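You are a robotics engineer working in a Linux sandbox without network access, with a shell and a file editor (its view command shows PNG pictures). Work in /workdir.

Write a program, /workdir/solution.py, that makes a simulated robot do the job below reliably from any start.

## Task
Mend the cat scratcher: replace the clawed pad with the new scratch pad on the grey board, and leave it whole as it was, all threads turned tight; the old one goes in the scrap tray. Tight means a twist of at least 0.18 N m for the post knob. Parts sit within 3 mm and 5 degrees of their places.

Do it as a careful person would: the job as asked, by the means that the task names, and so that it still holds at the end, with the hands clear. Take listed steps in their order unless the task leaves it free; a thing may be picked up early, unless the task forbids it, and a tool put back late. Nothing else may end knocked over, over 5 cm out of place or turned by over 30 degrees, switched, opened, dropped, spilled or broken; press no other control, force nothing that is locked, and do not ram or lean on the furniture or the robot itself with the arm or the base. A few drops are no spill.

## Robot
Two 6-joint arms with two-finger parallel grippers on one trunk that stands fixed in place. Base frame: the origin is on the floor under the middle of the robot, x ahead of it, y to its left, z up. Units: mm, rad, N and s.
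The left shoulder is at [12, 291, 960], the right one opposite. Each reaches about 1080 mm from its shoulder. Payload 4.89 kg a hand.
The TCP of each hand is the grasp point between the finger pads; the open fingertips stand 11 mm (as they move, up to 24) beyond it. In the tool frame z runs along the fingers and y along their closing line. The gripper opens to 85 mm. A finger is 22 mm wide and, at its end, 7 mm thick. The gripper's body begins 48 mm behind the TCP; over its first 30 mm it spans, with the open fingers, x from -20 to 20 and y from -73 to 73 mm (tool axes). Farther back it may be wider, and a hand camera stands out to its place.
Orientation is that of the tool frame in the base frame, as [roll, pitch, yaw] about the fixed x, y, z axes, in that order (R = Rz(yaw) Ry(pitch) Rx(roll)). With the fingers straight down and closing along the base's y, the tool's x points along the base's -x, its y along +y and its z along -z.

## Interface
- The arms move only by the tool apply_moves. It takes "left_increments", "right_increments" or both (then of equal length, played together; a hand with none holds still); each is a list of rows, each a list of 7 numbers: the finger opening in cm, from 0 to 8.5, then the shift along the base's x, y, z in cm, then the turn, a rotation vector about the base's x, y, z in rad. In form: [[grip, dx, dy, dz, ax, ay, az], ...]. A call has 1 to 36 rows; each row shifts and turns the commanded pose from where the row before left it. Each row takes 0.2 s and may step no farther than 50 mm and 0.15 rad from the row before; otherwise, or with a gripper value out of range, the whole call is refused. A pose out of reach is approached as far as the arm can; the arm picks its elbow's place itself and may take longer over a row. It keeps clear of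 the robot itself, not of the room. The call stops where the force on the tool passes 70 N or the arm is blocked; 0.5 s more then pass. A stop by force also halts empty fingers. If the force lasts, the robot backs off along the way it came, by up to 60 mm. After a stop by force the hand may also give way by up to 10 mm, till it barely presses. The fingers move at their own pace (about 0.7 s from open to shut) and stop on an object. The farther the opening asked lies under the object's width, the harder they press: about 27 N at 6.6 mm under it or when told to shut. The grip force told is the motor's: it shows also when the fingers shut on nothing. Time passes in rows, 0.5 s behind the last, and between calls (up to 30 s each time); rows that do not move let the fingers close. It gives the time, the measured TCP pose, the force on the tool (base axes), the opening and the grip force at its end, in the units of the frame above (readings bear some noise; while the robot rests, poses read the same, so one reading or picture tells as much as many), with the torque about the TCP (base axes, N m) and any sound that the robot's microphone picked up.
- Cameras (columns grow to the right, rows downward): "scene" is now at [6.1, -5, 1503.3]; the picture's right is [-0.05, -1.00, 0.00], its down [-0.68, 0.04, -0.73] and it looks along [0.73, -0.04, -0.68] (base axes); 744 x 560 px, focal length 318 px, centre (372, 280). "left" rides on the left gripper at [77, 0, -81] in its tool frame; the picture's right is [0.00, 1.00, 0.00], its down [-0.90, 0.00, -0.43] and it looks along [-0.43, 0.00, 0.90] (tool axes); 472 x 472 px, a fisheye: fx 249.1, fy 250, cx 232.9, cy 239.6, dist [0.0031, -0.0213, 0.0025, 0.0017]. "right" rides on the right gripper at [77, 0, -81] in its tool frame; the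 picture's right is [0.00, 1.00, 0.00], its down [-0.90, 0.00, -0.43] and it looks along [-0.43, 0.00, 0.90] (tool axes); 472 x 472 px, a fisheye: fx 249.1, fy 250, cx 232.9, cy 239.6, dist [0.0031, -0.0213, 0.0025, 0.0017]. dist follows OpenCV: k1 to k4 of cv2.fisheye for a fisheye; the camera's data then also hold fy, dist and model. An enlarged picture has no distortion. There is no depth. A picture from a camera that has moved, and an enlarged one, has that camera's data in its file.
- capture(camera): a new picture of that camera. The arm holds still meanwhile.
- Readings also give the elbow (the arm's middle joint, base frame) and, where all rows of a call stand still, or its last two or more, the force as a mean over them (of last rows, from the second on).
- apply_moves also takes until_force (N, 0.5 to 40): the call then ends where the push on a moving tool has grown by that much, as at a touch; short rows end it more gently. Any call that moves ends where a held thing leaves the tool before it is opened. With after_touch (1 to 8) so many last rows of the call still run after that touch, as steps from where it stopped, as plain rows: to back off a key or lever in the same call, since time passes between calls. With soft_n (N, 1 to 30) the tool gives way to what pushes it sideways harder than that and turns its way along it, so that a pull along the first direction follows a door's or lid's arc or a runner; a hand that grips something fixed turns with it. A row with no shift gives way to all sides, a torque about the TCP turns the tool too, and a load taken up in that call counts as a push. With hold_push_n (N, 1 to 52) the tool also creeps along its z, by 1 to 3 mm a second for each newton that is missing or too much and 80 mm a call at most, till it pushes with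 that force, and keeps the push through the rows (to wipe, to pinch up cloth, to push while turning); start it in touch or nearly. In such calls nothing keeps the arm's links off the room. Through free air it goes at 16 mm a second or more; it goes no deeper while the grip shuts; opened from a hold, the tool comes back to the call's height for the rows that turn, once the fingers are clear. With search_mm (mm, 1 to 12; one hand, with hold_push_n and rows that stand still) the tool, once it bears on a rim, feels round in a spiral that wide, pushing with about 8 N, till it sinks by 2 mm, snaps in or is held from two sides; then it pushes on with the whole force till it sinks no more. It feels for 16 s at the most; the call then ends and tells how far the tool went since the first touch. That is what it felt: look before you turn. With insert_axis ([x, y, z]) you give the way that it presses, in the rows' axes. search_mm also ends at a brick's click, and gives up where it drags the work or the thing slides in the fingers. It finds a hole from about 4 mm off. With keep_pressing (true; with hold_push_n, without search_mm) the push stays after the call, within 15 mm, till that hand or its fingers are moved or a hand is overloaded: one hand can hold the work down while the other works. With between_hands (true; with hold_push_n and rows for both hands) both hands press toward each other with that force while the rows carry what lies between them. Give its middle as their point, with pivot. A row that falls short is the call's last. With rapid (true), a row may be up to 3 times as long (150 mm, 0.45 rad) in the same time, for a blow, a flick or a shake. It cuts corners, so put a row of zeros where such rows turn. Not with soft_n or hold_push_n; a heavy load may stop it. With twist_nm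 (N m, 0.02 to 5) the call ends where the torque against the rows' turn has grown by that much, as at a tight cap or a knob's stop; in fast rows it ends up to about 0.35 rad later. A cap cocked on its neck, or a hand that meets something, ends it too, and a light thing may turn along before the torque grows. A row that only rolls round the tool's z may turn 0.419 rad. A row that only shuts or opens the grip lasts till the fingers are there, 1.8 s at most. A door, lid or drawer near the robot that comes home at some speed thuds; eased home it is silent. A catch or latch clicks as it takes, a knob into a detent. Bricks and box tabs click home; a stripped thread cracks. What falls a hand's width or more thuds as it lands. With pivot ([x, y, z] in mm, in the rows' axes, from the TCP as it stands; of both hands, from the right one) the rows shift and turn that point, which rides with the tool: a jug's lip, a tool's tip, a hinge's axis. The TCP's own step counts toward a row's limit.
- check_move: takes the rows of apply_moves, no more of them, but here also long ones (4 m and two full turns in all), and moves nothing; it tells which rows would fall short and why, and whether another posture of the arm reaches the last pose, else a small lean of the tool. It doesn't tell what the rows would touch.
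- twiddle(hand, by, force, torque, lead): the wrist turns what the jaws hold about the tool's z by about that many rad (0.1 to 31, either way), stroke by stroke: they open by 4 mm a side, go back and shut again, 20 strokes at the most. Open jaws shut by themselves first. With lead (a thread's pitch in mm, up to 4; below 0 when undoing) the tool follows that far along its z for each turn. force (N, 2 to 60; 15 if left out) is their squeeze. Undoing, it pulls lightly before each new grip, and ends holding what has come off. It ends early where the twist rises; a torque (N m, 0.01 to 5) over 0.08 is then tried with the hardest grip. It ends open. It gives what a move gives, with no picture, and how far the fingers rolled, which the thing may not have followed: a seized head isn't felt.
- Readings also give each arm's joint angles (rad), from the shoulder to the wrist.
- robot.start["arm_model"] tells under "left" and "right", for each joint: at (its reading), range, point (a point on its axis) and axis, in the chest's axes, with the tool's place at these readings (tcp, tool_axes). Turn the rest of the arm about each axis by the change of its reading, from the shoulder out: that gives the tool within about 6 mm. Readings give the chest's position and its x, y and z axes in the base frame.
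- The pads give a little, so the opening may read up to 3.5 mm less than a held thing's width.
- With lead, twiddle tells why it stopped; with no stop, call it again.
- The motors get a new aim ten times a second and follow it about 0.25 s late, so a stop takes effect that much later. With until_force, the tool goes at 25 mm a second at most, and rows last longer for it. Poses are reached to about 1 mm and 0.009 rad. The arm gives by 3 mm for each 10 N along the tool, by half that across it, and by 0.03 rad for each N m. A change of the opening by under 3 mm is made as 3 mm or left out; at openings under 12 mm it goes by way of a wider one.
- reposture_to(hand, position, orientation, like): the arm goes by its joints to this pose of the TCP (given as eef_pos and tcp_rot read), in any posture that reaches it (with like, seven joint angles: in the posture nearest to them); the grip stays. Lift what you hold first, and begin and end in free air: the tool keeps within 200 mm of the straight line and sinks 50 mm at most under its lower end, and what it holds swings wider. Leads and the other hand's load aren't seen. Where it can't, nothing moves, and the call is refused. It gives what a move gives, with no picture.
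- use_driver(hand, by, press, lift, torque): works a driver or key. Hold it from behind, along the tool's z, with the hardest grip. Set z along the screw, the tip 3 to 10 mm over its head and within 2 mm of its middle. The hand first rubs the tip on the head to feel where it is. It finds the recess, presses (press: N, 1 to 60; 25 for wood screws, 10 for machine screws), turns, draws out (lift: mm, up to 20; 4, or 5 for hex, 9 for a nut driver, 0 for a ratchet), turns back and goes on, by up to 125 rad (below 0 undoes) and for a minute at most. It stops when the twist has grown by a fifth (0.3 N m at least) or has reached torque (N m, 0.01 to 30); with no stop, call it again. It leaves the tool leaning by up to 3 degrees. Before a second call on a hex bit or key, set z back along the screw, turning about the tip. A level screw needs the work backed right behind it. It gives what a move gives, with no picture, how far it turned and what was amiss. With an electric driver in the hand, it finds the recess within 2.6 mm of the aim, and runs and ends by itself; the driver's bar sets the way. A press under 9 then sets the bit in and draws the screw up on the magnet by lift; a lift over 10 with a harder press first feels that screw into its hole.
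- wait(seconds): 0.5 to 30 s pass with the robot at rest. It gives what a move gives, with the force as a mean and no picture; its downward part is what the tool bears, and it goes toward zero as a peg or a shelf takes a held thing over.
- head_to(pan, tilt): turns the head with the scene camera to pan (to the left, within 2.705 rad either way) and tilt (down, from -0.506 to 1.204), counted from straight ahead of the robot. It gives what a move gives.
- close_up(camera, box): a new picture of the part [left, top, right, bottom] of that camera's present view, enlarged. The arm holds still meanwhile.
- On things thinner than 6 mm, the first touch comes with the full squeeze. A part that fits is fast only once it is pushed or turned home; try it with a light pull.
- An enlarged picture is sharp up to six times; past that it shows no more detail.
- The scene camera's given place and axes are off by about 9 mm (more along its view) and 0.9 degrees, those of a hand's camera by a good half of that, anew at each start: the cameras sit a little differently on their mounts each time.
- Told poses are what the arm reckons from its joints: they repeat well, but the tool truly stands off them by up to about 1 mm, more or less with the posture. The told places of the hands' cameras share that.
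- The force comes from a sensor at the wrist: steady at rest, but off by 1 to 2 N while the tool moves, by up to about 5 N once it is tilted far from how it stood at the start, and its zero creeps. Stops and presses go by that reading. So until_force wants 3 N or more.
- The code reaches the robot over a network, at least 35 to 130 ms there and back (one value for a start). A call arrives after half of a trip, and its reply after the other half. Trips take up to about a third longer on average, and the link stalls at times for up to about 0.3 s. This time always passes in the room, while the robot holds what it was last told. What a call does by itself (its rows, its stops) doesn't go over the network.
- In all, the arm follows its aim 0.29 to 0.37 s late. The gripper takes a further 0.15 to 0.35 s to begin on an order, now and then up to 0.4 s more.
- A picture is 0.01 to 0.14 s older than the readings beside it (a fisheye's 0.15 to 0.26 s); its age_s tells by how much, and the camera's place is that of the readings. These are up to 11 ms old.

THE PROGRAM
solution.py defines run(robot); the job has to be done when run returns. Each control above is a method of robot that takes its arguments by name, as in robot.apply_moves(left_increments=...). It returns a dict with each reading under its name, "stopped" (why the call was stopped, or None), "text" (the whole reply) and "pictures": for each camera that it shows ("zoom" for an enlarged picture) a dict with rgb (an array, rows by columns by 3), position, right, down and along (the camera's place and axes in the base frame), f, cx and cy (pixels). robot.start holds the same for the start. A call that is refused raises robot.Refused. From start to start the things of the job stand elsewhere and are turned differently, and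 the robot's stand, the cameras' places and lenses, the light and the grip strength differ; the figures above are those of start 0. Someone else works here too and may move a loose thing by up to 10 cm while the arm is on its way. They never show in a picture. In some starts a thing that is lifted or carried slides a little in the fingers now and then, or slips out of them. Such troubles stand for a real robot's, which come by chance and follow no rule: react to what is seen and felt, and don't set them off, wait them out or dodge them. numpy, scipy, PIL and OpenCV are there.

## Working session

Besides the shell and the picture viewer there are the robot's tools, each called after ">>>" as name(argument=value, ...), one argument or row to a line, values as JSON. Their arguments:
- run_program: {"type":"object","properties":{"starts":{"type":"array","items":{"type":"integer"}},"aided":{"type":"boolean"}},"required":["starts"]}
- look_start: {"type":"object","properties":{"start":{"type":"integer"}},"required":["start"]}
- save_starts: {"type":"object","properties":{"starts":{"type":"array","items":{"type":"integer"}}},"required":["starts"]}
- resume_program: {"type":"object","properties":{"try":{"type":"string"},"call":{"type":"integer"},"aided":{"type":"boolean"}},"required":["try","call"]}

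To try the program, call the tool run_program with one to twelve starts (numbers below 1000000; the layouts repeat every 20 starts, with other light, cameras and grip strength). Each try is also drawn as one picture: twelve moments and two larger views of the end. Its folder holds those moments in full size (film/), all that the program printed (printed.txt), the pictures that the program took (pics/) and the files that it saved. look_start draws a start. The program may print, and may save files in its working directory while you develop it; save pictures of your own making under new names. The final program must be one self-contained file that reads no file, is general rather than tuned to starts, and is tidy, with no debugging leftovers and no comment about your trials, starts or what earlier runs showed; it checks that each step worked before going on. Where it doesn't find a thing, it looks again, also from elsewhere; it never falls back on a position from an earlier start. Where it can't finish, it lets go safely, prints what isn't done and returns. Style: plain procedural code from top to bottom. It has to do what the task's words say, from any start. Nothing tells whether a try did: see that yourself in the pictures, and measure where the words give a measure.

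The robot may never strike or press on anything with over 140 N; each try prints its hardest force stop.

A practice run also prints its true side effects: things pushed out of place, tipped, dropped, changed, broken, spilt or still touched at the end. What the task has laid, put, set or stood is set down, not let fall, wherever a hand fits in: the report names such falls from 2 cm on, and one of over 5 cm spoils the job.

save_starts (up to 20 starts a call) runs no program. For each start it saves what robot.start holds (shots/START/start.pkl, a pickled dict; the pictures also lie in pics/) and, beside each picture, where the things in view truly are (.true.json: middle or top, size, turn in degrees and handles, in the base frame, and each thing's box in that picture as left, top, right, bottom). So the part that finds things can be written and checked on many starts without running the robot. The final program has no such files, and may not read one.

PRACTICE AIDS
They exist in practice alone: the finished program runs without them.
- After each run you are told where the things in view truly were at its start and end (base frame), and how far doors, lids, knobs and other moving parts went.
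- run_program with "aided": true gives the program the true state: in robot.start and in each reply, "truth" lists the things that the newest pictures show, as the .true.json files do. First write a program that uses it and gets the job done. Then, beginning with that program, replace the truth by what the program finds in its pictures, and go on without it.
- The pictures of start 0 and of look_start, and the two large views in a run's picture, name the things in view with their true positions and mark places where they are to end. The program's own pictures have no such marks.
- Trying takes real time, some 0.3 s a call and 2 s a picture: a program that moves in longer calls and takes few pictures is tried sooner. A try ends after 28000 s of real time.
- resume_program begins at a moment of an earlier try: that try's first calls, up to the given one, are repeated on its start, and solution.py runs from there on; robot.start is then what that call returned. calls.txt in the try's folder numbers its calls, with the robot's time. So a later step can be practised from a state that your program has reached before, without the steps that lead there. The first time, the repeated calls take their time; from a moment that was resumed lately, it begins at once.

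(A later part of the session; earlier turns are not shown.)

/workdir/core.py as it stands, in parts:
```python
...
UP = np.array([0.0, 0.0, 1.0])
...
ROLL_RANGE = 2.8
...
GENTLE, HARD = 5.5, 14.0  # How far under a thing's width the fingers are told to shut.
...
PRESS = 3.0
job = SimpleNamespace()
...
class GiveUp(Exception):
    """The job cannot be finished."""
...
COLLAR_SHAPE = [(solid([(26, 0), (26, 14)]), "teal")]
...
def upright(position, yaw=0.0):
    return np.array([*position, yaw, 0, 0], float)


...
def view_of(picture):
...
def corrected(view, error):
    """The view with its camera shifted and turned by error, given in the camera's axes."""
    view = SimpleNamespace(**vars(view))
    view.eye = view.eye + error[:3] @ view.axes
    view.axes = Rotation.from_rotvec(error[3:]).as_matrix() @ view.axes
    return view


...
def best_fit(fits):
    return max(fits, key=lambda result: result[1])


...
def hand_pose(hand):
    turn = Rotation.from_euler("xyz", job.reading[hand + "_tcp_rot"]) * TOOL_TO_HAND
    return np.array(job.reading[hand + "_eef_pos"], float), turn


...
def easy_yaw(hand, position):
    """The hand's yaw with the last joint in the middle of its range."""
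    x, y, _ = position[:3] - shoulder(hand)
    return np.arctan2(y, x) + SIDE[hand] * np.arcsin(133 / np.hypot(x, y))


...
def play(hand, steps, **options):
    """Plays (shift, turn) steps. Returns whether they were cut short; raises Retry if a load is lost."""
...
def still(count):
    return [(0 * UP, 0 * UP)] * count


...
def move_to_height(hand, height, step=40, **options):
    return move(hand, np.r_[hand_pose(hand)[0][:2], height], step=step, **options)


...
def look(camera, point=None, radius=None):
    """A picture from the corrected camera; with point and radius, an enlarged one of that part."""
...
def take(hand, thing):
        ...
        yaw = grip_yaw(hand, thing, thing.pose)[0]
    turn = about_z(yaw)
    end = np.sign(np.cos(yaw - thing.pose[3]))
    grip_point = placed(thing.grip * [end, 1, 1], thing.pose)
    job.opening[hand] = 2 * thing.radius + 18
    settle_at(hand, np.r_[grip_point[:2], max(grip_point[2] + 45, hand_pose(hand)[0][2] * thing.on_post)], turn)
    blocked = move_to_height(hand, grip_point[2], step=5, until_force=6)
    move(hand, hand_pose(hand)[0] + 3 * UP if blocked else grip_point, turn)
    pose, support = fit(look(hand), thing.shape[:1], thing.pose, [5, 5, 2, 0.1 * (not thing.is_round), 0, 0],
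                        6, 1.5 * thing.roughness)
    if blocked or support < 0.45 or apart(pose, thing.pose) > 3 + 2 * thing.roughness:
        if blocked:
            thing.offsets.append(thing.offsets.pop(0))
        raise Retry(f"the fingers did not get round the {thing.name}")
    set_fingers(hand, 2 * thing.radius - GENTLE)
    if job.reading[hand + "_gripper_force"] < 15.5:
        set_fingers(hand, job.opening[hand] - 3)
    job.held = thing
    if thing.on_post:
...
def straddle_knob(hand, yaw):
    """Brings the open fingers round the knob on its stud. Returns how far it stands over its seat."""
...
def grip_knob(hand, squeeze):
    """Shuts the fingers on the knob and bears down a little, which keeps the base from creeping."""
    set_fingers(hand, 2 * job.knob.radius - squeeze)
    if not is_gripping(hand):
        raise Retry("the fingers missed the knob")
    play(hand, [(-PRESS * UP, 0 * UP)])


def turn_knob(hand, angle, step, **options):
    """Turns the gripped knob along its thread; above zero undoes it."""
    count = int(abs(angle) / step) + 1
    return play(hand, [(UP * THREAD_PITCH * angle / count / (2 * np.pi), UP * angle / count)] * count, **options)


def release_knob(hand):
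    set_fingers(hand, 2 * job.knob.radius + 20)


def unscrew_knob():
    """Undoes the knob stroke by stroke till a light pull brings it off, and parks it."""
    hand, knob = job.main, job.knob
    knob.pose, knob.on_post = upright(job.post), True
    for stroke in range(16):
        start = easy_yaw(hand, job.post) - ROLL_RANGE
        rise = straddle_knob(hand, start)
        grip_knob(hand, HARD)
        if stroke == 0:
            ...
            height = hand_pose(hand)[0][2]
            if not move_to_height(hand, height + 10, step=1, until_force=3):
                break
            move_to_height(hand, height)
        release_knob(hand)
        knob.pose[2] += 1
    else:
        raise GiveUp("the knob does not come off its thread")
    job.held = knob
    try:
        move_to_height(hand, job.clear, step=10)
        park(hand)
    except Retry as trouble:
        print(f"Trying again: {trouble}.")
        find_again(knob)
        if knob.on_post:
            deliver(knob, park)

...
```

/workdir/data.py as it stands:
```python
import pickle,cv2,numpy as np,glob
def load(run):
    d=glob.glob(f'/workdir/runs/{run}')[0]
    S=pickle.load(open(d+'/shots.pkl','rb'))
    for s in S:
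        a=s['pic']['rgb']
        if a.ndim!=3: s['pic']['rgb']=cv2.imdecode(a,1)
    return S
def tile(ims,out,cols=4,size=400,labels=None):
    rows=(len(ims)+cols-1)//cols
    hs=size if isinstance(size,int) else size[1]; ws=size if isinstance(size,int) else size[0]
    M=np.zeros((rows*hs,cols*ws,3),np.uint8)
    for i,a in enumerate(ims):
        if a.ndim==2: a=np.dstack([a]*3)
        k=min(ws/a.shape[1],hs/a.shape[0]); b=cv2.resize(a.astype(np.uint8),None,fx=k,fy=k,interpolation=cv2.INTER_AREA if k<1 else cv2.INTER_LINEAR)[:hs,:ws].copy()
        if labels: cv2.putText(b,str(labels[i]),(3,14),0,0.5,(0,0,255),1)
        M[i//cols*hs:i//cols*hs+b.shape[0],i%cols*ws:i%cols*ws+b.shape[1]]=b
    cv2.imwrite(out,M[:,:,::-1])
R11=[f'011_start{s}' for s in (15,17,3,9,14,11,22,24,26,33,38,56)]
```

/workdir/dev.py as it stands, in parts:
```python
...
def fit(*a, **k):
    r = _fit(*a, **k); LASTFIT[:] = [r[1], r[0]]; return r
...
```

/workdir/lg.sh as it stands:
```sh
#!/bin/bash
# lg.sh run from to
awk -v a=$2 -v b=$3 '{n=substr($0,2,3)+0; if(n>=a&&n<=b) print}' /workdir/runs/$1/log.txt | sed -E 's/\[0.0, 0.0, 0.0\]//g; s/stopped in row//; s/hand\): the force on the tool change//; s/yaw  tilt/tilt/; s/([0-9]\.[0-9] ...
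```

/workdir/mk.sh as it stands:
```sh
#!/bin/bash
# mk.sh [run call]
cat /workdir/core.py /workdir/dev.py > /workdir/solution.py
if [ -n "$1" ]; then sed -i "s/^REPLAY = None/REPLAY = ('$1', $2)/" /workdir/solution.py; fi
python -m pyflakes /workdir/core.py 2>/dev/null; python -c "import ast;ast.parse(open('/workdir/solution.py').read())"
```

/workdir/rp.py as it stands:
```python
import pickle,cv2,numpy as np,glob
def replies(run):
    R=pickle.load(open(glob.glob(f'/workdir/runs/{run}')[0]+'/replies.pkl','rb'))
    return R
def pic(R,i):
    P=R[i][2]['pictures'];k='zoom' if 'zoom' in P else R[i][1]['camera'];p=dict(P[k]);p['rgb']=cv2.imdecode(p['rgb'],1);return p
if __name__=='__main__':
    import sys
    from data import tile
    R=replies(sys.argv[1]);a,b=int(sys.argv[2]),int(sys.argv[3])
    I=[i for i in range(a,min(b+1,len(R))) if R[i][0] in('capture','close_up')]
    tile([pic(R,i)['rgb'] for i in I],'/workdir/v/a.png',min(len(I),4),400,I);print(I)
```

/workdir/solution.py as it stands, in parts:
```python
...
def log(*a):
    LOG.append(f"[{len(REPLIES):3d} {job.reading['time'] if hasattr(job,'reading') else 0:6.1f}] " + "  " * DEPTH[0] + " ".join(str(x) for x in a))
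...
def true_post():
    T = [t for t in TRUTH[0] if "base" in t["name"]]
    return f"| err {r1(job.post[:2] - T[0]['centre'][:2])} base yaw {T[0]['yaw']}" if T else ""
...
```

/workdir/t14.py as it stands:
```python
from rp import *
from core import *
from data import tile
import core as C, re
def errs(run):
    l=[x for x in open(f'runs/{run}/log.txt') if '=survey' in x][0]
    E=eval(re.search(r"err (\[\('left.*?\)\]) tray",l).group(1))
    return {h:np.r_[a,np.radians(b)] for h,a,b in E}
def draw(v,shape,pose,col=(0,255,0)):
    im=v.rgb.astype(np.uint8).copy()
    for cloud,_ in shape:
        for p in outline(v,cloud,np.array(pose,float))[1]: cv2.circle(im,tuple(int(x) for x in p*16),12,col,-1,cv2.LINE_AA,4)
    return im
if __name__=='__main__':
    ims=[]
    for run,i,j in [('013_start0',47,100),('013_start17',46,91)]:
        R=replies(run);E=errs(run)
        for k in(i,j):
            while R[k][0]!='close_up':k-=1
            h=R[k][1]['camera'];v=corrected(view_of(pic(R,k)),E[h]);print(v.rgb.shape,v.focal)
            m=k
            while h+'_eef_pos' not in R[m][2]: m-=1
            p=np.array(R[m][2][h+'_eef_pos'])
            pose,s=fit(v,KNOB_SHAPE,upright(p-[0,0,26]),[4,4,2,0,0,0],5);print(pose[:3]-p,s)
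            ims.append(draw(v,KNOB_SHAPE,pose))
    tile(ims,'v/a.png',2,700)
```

```bash
cd /workdir && cat > t21.py <<'E'
from t14 import *
run='017_start111';R=replies(run);E=errs(run);ims=[]
for k,g in [(124,[829.8,52.4,918.4]),(137,[829.5,52.3,918.5]),(149,[829.4,52.4,918.6])]:
    while R[k][0]!='capture':k-=1
    h=R[k][1]['camera'];v=corrected(view_of(pic(R,k)),E[h])
    pose,s=fit(v,COLLAR_SHAPE,upright(g),[5,5,2,0,0,0],6,1.5);print(k,pose[:3]-g,s)
    im=draw(v,COLLAR_SHAPE,pose);ims.append(im[100:400,80:380])
tile(ims,'v/a.png',3,500)
E
python t21.py
```

```text
124 [ 6.3552846  -2.55602173 -5.83863466] 0.43333333333333335
137 [ 8.5132345  -3.24828542 -7.53622578] 0.44166666666666665
148 [ 0.20620148 -0.25344558  0.02993446] 0.9916666666666667
```

View /workdir/v/a.png

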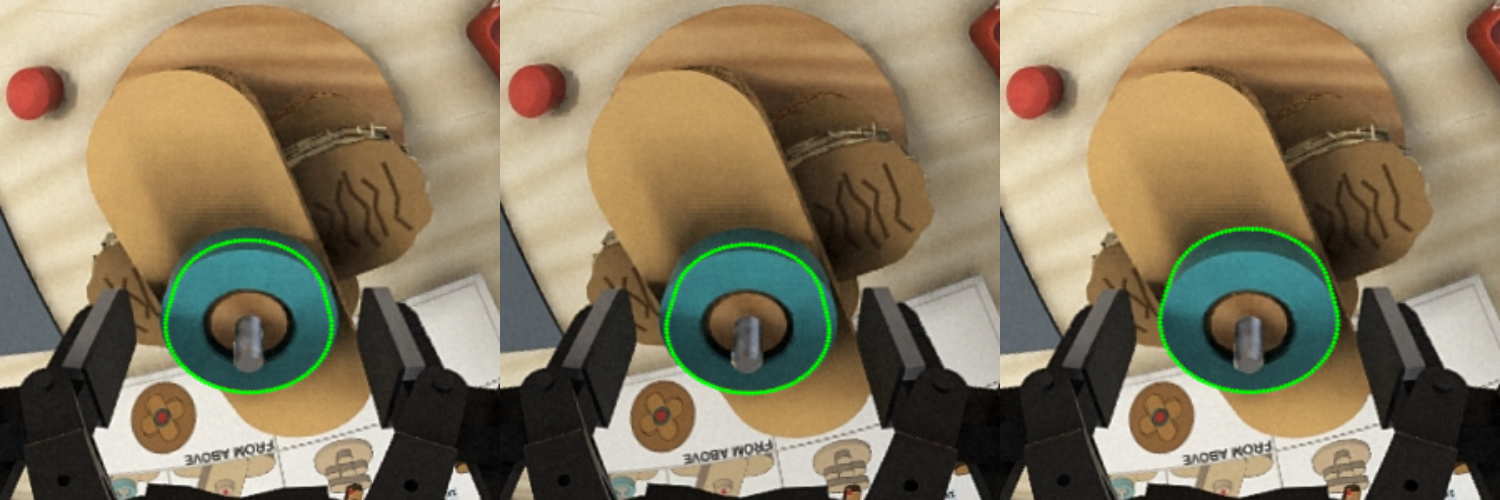

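```bash
cd /workdir && cp core.py core_017.py && python - <<'E'
s=open('core.py').read()
old='''    pose, support = fit(look(hand), thing.shape[:1], thing.pose, [5, 5, 2, 0.1 * (not thing.is_round), 0, 0],
                        6, 1.5 * thing.roughness)
'''
new='''    view, leeway = look(hand), [5, 5, 2, 0.1 * (not thing.is_round), 0, 0]
    pose, support = best_fit([fit(view, thing.shape[:1], thing.pose, leeway, reach, 1.5 * thing.roughness)
                              for reach in (6, 2)])
'''
assert old in s; s=s.replace(old,new)
a=s.index('def unscrew_knob():'); b=s.index('    job.held = knob\n')
s=s[:a]+'''def comes_off(hand, unloaded):
    """Pulls the gripped knob lightly. Returns whether it came up by itself; if not, it is eased back."""
    play(hand, [(PRESS * UP, 0 * UP)] + still(1))
    height = hand_pose(hand)[0][2]
    for _ in range(3):
        if not move_to_height(hand, height + 10, step=1, until_force=3):
            play(hand, still(2))
            if unloaded - job.reading[hand + "_ft_force"][2] < 2.5:
                return True
            break
    move_to_height(hand, height, step=2)
    return False


def unscrew_knob():
    """Undoes the knob stroke by stroke till a light pull brings it off, and parks it."""
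    hand, knob = job.main, job.knob
    knob.pose, knob.on_post = upright(job.post), True
    for stroke in range(20):
        rise = straddle_knob(hand, easy_yaw(hand, job.post) - ROLL_RANGE)
        unloaded = job.reading[hand + "_ft_force"][2]
        grip_knob(hand, HARD)
        if stroke == 0:
            job.seated = rise
        binds = turn_knob(hand, 0.6, 0.1, twist_nm=0.2 if rise - job.seated > 2 else 1.5)
        binds = binds or turn_knob(hand, 2 * ROLL_RANGE - 0.6, 0.4, twist_nm=0.2)
        if rise - job.seated > THREAD_LENGTH - 1.5 and comes_off(hand, unloaded):
            break
        release_knob(hand)
        knob.pose[2] += 0 if binds else 1
    else:
        raise GiveUp("the knob does not come off its thread")
'''+s[b:]
open('core.py','w').write(s)
E
cat variant.py; ./mk.sh; cat >> solution.py <<'E'

THREAD_LENGTH = 4.0
_c = comes_off
def comes_off(hand, unloaded):
    r = _c(hand, unloaded); log("comes_off", r, unloaded, job.reading[hand + "_ft_force"], job.reading[hand + "_eef_pos"], true_post()); return r
def deliver(*a): raise GiveUp("test over")
E
```

```text
import sys,glob,pickle
V={}
for a in sys.argv[1:]:
    s,v=a.split('=')
    R=pickle.load(open(sorted(glob.glob(f'runs/*_start{s}/replies.pkl'))[-1],'rb'))
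    V[round(R[0][2]['left_eef_pos'][0]*10)]=v
assert len(V)==len(sys.argv)-1
open('solution.py','a').write(f'''
VARIANTS={V}
def variant(): return VARIANTS.get(round(job.robot.start["left_eef_pos"][0]*10),"")
_new_pad=new_pad
def new_pad(name):
    p=_new_pad(name)
    if "c" in variant(): p.offsets=[0.0,35.0,-35.0]
    if "r" in variant(): p.offsets=[-35.0,35.0,0.0]
    return p
_feel=feel_onto_post
RNG=np.random.default_rng(1)
def feel_onto_post(hand,seated,turn):
    if "i" in variant():
        e=about_z(RNG.uniform(0,6.3)).apply([2.7 if job.held is not job.knob else 2.0,0,0]); log("inject",r1(e)); seated=seated+e
    return _feel(hand,seated,turn)
''')
```

>>> run_program(
  starts=[118,111,104],
  aided=true,
)

```text
start 118: the program ran to its end; ended at 244 s after 135 calls; force stops 0; side effects: none; picture: runs/018_start118/film.png
truly, at the start (base frame, mm): scratcher base middle [766.0, 74.0, 844.0], turned -66.0 degrees; scratch pad middle [766.0, 74.0, 785.0], turned -126.0 degrees; scratch pad middle [766.0, 74.0, 815.0], turned -36.0 degrees; scratch pad middle [766.0, 74.0, 845.0], turned -126.0 degrees; scratch pad middle [756.0, -239.0, 761.0], turned 103.0 degrees; scratch pad middle [766.0, 74.0, 905.0], turned -136.0 degrees; post collar middle [766.0, 74.0, 927.0], turned -66.0 degrees; post knob middle [766.0, 74.0, 949.0], turned -66.0 degrees; clawed pad middle [766.0, 74.0, 875.0], turned -46.0 degrees; scrap top [768.0, 357.0, 744.0], turned -83.0 degrees
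truly, at the end (base frame, mm): scratcher base middle [766.0, 76.0, 844.0], turned -66.0 degrees; scratch pad middle [766.0, 76.0, 785.0], turned -126.0 degrees; scratch pad middle [766.0, 76.0, 815.0], turned -36.0 degrees; scratch pad middle [766.0, 76.0, 845.0], turned -126.0 degrees; scratch pad middle [756.0, -239.0, 761.0], turned 103.0 degrees; scratch pad middle [766.0, 76.0, 905.0], turned -136.0 degrees; post collar middle [766.0, 76.0, 927.0], turned -66.0 degrees; post knob middle [659.0, 206.0, 755.0], turned -132.0 degrees; clawed pad middle [766.0, 76.0, 875.0], turned -46.0 degrees; scrap top [768.0, 357.0, 744.0], turned -83.0 degrees
Stopped: test over. Not done: taking the clawed pad to the scrap tray, fitting the new pad, putting the other parts back, tightening the knob.
calls 135 sim 244.0 real 1080

start 111: the program ran to its end; ended at 243 s after 131 calls; force stops 0; side effects: none; picture: runs/018_start111/film.png
truly, at the start (base frame, mm): scratcher base middle [831.0, 54.0, 844.0], turned -103.0 degrees; scratch pad middle [831.0, 54.0, 785.0], turned -163.0 degrees; scratch pad middle [831.0, 54.0, 815.0], turned -73.0 degrees; scratch pad middle [831.0, 54.0, 845.0], turned -163.0 degrees; scratch pad middle [797.0, -292.0, 761.0], turned -144.0 degrees; scratch pad middle [831.0, 54.0, 905.0], turned -173.0 degrees; post collar middle [831.0, 54.0, 927.0], turned -103.0 degrees; post knob middle [831.0, 54.0, 949.0], turned -103.0 degrees; clawed pad middle [831.0, 54.0, 875.0], turned -83.0 degrees; scrap top [834.0, 339.0, 744.0], turned -60.0 degrees; scrap tray middle [834.0, 339.0, 757.0], turned -60.0 degrees
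truly, at the end (base frame, mm): scratcher base middle [831.0, 54.0, 844.0], turned -103.0 degrees; scratch pad middle [831.0, 54.0, 785.0], turned -163.0 degrees; scratch pad middle [831.0, 54.0, 815.0], turned -73.0 degrees; scratch pad middle [831.0, 54.0, 845.0], turned -163.0 degrees; scratch pad middle [797.0, -292.0, 761.0], turned -144.0 degrees; scratch pad middle [831.0, 54.0, 905.0], turned -173.0 degrees; post collar middle [831.0, 54.0, 927.0], turned -103.0 degrees; post knob middle [752.0, -94.0, 755.0], turned -161.0 degrees; clawed pad middle [831.0, 54.0, 875.0], turned -83.0 degrees; scrap top [834.0, 339.0, 744.0], turned -60.0 degrees
truly, parts that move: gift box right front ear turns from 90 (shut) to 0 (open) degrees: 0 at the start, 0 to 0 on the way, 0 at the end
Stopped: test over. Not done: taking the clawed pad to the scrap tray, fitting the new pad, putting the other parts back, tightening the knob.
calls 131 sim 243.1 real 1162

start 104: the program ran to its end; ended at 242 s after 130 calls; force stops 0; side effects: none; picture: runs/018_start104/film.png
truly, at the start (base frame, mm): scratcher base middle [765.0, 42.0, 844.0], turned -115.0 degrees; scratch pad middle [765.0, 42.0, 785.0], turned -175.0 degrees; scratch pad middle [765.0, 42.0, 815.0], turned -85.0 degrees; scratch pad middle [765.0, 42.0, 845.0], turned -175.0 degrees; scratch pad middle [672.0, -302.0, 761.0], turned 35.0 degrees; scratch pad middle [765.0, 42.0, 905.0], turned 175.0 degrees; post collar middle [765.0, 42.0, 927.0], turned -115.0 degrees; post knob middle [765.0, 42.0, 949.0], turned -115.0 degrees; clawed pad middle [765.0, 42.0, 875.0], turned -95.0 degrees; scrap top [789.0, 291.0, 744.0], turned -77.0 degrees; scrap tray middle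 [789.0, 291.0, 757.0], turned -77.0 degrees
truly, at the end (base frame, mm): scratcher base middle [766.0, 42.0, 844.0], turned -115.0 degrees; scratch pad middle [766.0, 42.0, 785.0], turned -175.0 degrees; scratch pad middle [766.0, 42.0, 815.0], turned -85.0 degrees; scratch pad middle [766.0, 42.0, 845.0], turned -175.0 degrees; scratch pad middle [672.0, -302.0, 761.0], turned 35.0 degrees; scratch pad middle [766.0, 42.0, 905.0], turned 175.0 degrees; post collar middle [766.0, 42.0, 927.0], turned -115.0 degrees; post knob middle [725.0, -122.0, 755.0], turned 143.0 degrees; clawed pad middle [766.0, 42.0, 875.0], turned -95.0 degrees; scrap top [789.0, 291.0, 744.0], turned -77.0 degrees
truly, parts that move: gift box right front ear turns from 90 (shut) to 0 (open) degrees: 0 at the start, 0 to 0 on the way, 0 at the end
Stopped: test over. Not done: taking the clawed pad to the scrap tray, fitting the new pad, putting the other parts back, tightening the knob.
calls 130 sim 241.7 real 1086
```

```bash
cd /workdir; for r in 118 111; do ./lg.sh 018_start$r 40 128 170 | grep -vE "set_fingers" ; done
```

```text
[ 41 78.6] mv l {'until_force': 6} [765.8, 74.1, 960.1] F [-0.5, -0.1, 0.1] Mz 0.02 w 58.5
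[ 46 87.4] =straddle_knob rise 1.24 support 0.99 [766.8, 74.8, 935.5] | err [0.8, 0.8, 1.9] tilt 0 (post knob) | err [0.8, 0.8] base yaw -66.0
[ 49 89.9] mv l {'twist_nm': 1.5} [766.8, 74.6, 961.9] F [-1.1, -0.1, 6.1] Mz -0.01 w 37.6
[ 50 91.9] mv l {'twist_nm': 0.2} [766.7, 74.0, 962.8] F [0.0, -2.0, 5.1] Mz -0.02 w 37.6
[ 54 102.5] =straddle_knob rise 2.27 support 1.00 [767.0, 75.1, 936.6] | err [1.0, 1.1, 1.9] tilt 0 (post knob) | err [1.0, 1.1] base yaw -66.0
[ 57 105.0] mv l {'twist_nm': 1.5} [766.6, 74.6, 963.0] F [-0.9, -3.2, 4.2] Mz -0.02 w 37.6
[ 58 106.9] mv l {'twist_nm': 0.2} [766.7, 74.1, 963.8] F [-0.5, -2.1, 5.1] Mz -0.03 w 37.6
[ 62 117.5] =straddle_knob rise 3.49 support 0.99 [766.9, 74.9, 937.8] | err [0.9, 0.9, 1.1] tilt 0 (post knob) | err [0.9, 0.9] base yaw -66.0
[ 65 120.0] mv l {'twist_nm': 0.2} [766.8, 74.6, 963.6] F [-1.1, -0.1, 4.7] Mz -0.04 w 38.1
[ 66 121.9] mv l {'twist_nm': 0.2} [766.8, 74.0, 964.7] F [-0.7, -2.0, 5.3] Mz -0.04 w 38.1
[ 72 135.2] =straddle_knob rise 4.58 support 1.00 [766.7, 74.8, 938.9] | err [0.7, 0.8, 1.2] tilt 0 (post knob) | err [0.7, 0.8] base yaw -66.0
[ 75 137.7] mv l {'twist_nm': 0.2} [766.6, 74.7, 965.2] F [-0.9, 0.5, 5.2] Mz -0.03 w 37.6
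[ 76 139.6] mv l {'twist_nm': 0.2} [766.9, 73.9, 966.2] F [-0.4, -1.4, 4.7] Mz -0.03 w 37.6
[ 78 144.1] mv l {'until_force': 3} STOP 4 (left d [766.8, 73.9, 966.2] F [-0.7, -0.8, -1.6] Mz 0.01 w 37.6
[ 79 145.5] mv l {'until_force': 3} STOP 4 (left d [766.8, 74.0, 966.2] F [-0.6, -1.5, -2.8] Mz 0.01 w 37.6
[ 80 146.9] mv l {'until_force': 3} STOP 5 (left d [766.7, 74.0, 966.1] F [-0.1, -2.0, -2.9] Mz 0.03 w 37.6
[ 81 149.8] comes_off False -0.9 [0.2, -2.1, -1.8] [766.7, 74.1, 966.1] | err [0.7, 0.8] base yaw -66.0
[ 87 159.3] =straddle_knob rise 5.71 support 1.00 [766.7, 75.0, 940.0] | err [0.7, 1.0, 1.4] tilt 0 (post knob) | err [0.7, 1.0] base yaw -66.0
[ 90 161.8] mv l {'twist_nm': 0.2} [766.9, 74.8, 965.9] F [-0.6, 0.4, 5.1] Mz -0.02 w 37.2
[ 91 163.7] mv l {'twist_nm': 0.2} [766.9, 73.8, 966.7] F [0.4, -2.5, 5.1] Mz -0.02 w 37.2
[ 93 168.2] mv l {'until_force': 3} STOP 3 (left d [766.9, 73.9, 966.8] F [0.5, -2.6, -0.2] Mz 0.0 w 37.2
[ 94 169.5] mv l {'until_force': 3} STOP 5 (left d [766.8, 75.1, 966.9] F [-1.2, -0.9, -0.7] Mz 0.0 w 37.2
[ 95 171.2] mv l {'until_force': 3} STOP 5 (left d [766.8, 75.1, 967.0] F [-1.3, -0.1, -0.6] Mz -0.04 w 37.2
[ 96 174.0] comes_off False 0.0 [-0.7, -0.1, -0.7] [766.8, 75.1, 967.0] | err [0.7, 0.0] base yaw -66.0
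[102 183.3] =straddle_knob rise 6.77 support 1.00 [766.4, 76.2, 941.1] | err [0.4, 1.2, 1.4] tilt 0 (post knob) | err [0.4, 1.2] base yaw -66.0
[105 185.8] mv l {'twist_nm': 0.2} [766.3, 76.0, 968.0] F [-1.0, 0.6, 5.3] Mz -0.04 w 38.1
[106 187.8] mv l {'twist_nm': 0.2} [766.3, 75.4, 968.8] F [-0.9, 2.2, 5.4] Mz -0.03 w 37.6
[108 192.3] mv l {'until_force': 3} STOP 4 (left d [766.3, 75.4, 968.9] F [-0.4, 1.3, -1.3] Mz -0.03 w 37.6
[109 193.7] mv l {'until_force': 3} STOP 4 (left d [766.3, 75.4, 968.9] F [-0.7, 1.5, -1.1] Mz -0.02 w 37.6
[110 195.1] mv l {'until_force': 3} STOP 4 (left d [766.3, 75.4, 968.9] F [-0.5, 1.5, -1.1] Mz -0.02 w 37.6
[111 197.8] comes_off False -0.6 [-0.3, 1.2, -0.6] [766.3, 75.4, 968.9] | err [0.4, 1.2] base yaw -66.0
[115 204.6] =straddle_knob rise 8.08 support 0.98 [766.4, 76.4, 942.4] | err [0.4, 1.4, 1.7] tilt 0 (post knob) | err [0.4, 1.4] base yaw -66.0
[118 207.1] mv l {'twist_nm': 0.2} [766.5, 76.0, 968.6] F [-0.4, -0.1, 5.0] Mz -0.02 w 38.1
[119 209.0] mv l {'twist_nm': 0.2} [766.5, 75.9, 969.2] F [-0.1, -1.7, 4.8] Mz -0.02 w 38.1
[121 213.5] mv l {'until_force': 3} STOP 6 (left d [766.2, 76.2, 972.5] F [0.5, -0.4, -0.4] Mz 0.01 w 38.1
[122 215.3] mv l {'until_force': 3} [766.3, 76.1, 978.9] F [0.1, 0.8, -1.2] Mz -0.01 w 38.1
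[123 218.6] comes_off True -0.5 [-0.1, 0.5, -1.6] [766.3, 76.1, 978.8] | err [0.4, 0.4] base yaw -66.0
[124 220.2] park left
[127 227.4] =pose_in_hand [-0.9, 0.6, -25.5] support 0.89 | err [-1.0, 0.8, 2.3] tilt 0 (post knob)
[ 40 78.3] =seek True scrap tray [826.2, 335.2, 742.6] [29.9, 0.0, 0.0] merit 0.97 | err [-7.8, -3.8, 20.6] yaw -0.1 tilt 0 (scrap tray)
[ 40 78.3] =seek True new pad [806.0, -295.4, 744.5] [37.7, -2.2, -2.0] merit 0.96 | err [9.0, -3.4, -1.5] yaw 1.7 tilt 0 (scratch pad)
[ 40 78.3] =survey post [829.8, 52.9, 933.7] | err [-1.2, -1.1] base yaw -103.0 main left err [('left', [2.7, 3.1, -2.7], [-0.2, 0.0, -0.6]), ('right', [-0.7, 2.4, 11.6],
[ 40 78.3] unscrew_knob
[ 42 81.4] mv l {'until_force': 6} [829.5, 53.0, 959.2] F [0.0, 0.6, -0.3] Mz 0.03 w 58.4
[ 47 90.5] =straddle_knob rise 1.54 support 0.99 [830.6, 53.2, 935.2] | err [-0.4, -0.8, 1.6] tilt 0 (post knob) | err [-0.4, -0.8] base yaw -103.0
[ 50 93.0] mv l {'twist_nm': 1.5} [830.6, 53.5, 961.4] F [-0.3, -0.6, 5.5] Mz -0.02 w 37.6
[ 51 95.1] mv l {'twist_nm': 0.2} [830.8, 53.5, 962.4] F [-0.6, -0.2, 5.8] Mz -0.03 w 37.6
[ 55 105.6] =straddle_knob rise 2.99 support 1.00 [830.9, 53.2, 936.7] | err [-0.1, -0.8, 2.0] tilt 0 (post knob) | err [-0.1, -0.8] base yaw -103.0
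[ 58 108.0] mv l {'twist_nm': 1.5} [830.7, 53.4, 963.2] F [0.5, 0.7, 5.1] Mz -0.01 w 37.6
[ 59 110.0] mv l {'twist_nm': 0.2} [830.9, 53.5, 964.2] F [-0.4, 0.2, 5.1] Mz -0.03 w 37.6
[ 64 122.0] =straddle_knob rise 4.12 support 1.00 [830.8, 53.3, 937.8] | err [-0.2, -0.7, 1.2] tilt 0 (post knob) | err [-0.2, -0.7] base yaw -103.0
[ 67 124.5] mv l {'twist_nm': 0.2} [830.6, 53.6, 963.9] F [0.8, 0.5, 4.6] Mz -0.02 w 37.6
[ 68 126.5] mv l {'twist_nm': 0.2} [830.6, 53.3, 964.7] F [-0.1, 0.6, 2.7] Mz -0.01 w 37.6
[ 70 131.1] mv l {'until_force': 3} STOP 3 (left d [830.6, 53.3, 964.7] F [-1.0, -0.1, -0.7] Mz 0.01 w 37.6
[ 71 132.4] mv l {'until_force': 3} STOP 4 (left d [830.6, 53.3, 964.7] F [-1.1, 0.6, -0.8] Mz 0.04 w 37.6
[ 72 133.8] mv l {'until_force': 3} STOP 4 (left d [830.6, 53.2, 964.7] F [-1.0, 0.0, -0.8] Mz 0.04 w 37.6
[ 73 136.6] comes_off False -0.5 [-0.4, -0.2, -0.5] [830.6, 53.2, 964.7] | err [-0.2, -0.7] base yaw -103.0
[ 76 141.8] =straddle_knob rise 4.94 support 0.98 [830.8, 53.3, 938.6] | err [-0.2, -0.7, 1.0] tilt 0 (post knob) | err [-0.2, -0.7] base yaw -103.0
[ 79 144.5] mv l {'twist_nm': 0.2} [830.5, 53.4, 965.1] F [0.1, 1.3, 5.1] Mz -0.02 w 37.2
[ 80 146.5] mv l {'twist_nm': 0.2} [830.8, 53.4, 966.1] F [0.2, 0.8, 4.3] Mz -0.02 w 37.2
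[ 82 151.1] mv l {'until_force': 3} STOP 4 (left d [830.8, 53.4, 966.2] F [-0.1, -0.1, -2.0] Mz -0.01 w 37.2
[ 83 152.5] mv l {'until_force': 3} STOP 3 (left d [830.8, 53.4, 966.2] F [-0.3, -0.2, -1.5] Mz -0.01 w 37.2
[ 84 153.8] mv l {'until_force': 3} STOP 3 (left d [830.8, 53.4, 966.2] F [0.0, -0.3, -1.5] Mz 0.0 w 37.2
[ 85 156.5] comes_off False -0.5 [0.1, -0.4, -1.0] [830.8, 53.3, 966.2] | err [-0.2, -0.7] base yaw -103.0
[ 88 162.1] =straddle_knob rise 6.24 support 0.97 [830.8, 53.3, 939.9] | err [-0.2, -0.7, 1.3] tilt 0 (post knob) | err [-0.2, -0.7] base yaw -103.0
[ 91 164.8] mv l {'twist_nm': 0.2} [830.7, 53.5, 966.4] F [-0.4, 0.2, 5.1] Mz -0.02 w 37.6
[ 92 166.8] mv l {'twist_nm': 0.2} [830.8, 53.3, 967.3] F [0.5, 0.6, 5.6] Mz -0.03 w 37.6
[ 94 171.4] mv l {'until_force': 3} STOP 4 (left d [830.8, 53.3, 967.3] F [-0.4, 0.1, -1.1] Mz -0.03 w 37.6
[ 95 172.7] mv l {'until_force': 3} STOP 4 (left d [830.8, 53.3, 967.3] F [-0.7, 0.2, -1.7] Mz -0.02 w 37.6
[ 96 174.1] mv l {'until_force': 3} STOP 4 (left d [830.8, 53.3, 967.3] F [-0.3, 0.5, -1.5] Mz -0.03 w 37.6
[ 97 176.9] comes_off False -0.5 [0.0, 0.3, -0.7] [830.8, 53.3, 967.2] | err [-0.2, -0.7] base yaw -103.0
[100 182.5] =straddle_knob rise 7.35 support 0.98 [830.7, 53.2, 941.0] | err [-0.3, -0.8, 1.4] tilt 0 (post knob) | err [-0.3, -0.8] base yaw -103.0
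[103 185.2] mv l {'twist_nm': 0.2} [830.6, 53.4, 967.6] F [-0.3, 0.2, 4.8] Mz -0.02 w 38.0
[104 187.2] mv l {'twist_nm': 0.2} [830.8, 53.4, 968.6] F [-0.2, 0.4, 5.3] Mz -0.01 w 38.0
[106 191.8] mv l {'until_force': 3} STOP 3 (left d [830.8, 53.4, 968.6] F [-0.5, 0.4, -0.8] Mz 0.0 w 38.0
[107 193.1] mv l {'until_force': 3} STOP 4 (left d [830.8, 53.4, 968.6] F [-0.3, 0.4, -1.6] Mz 0.0 w 38.0
[108 194.4] mv l {'until_force': 3} STOP 4 (left d [830.8, 53.4, 968.6] F [-0.9, 0.4, -1.6] Mz 0.01 w 38.0
[109 197.1] comes_off False -0.3 [-0.5, 0.4, -0.2] [830.8, 53.4, 968.6] | err [-0.3, -0.8] base yaw -103.0
[112 202.3] =straddle_knob rise 8.18 support 0.98 [830.9, 53.1, 941.9] | err [-0.1, -0.9, 1.2] tilt 0 (post knob) | err [-0.1, -0.9] base yaw -103.0
[115 204.9] mv l {'twist_nm': 0.2} [830.5, 53.4, 968.6] F [-1.0, 0.8, 4.2] Mz -0.03 w 37.6
[116 206.9] mv l {'twist_nm': 0.2} [830.9, 53.9, 969.2] F [-0.6, 0.3, 3.6] Mz -0.02 w 37.6
[118 211.6] mv l {'until_force': 3} [830.6, 54.0, 979.5] F [-0.5, 0.0, -0.2] Mz 0.02 w 37.6
[119 215.8] comes_off True -0.4 [0.0, 0.0, -0.6] [830.6, 54.0, 979.5] | err [-0.1, -0.9] base yaw -103.0
[120 217.4] park left
[123 224.4] =pose_in_hand [-2.5, -0.7, -25.6] support 1.00 | err [-2.8, -1.4, 2.0] tilt 1 (post knob)
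[125 225.9] mv l {'until_force': 7} STOP 15 (left d [751.9, -94.1, 767.7] F [-0.5, 0.2, 0.6] Mz 0.02 w 37.6
```

```bash
cd /workdir && ./mk.sh && grep -l "left the fingers" runs/*/printed.txt; grep -h "Trying again" runs/01[4-7]*/printed.txt | sort | uniq -c
```

```text
runs/014_start5/printed.txt
runs/016_start120/printed.txt
      1 Trying again: the collar is not where it was put.
      6 Trying again: the collar is not where it was.
     53 Trying again: the fingers did not get round the clawed pad.
      2 Trying again: the fingers did not get round the collar.
      1 Trying again: the fingers did not get round the good pad.
      2 Trying again: the fingers did not get round the new pad.
      1 Trying again: the good pad left the fingers.
      1 Trying again: the good pad sits askew.
      1 Trying again: the new pad is not on the post.
      1 Trying again: the new pad is not where it was.
      1 Trying again: the new pad left the fingers.
```

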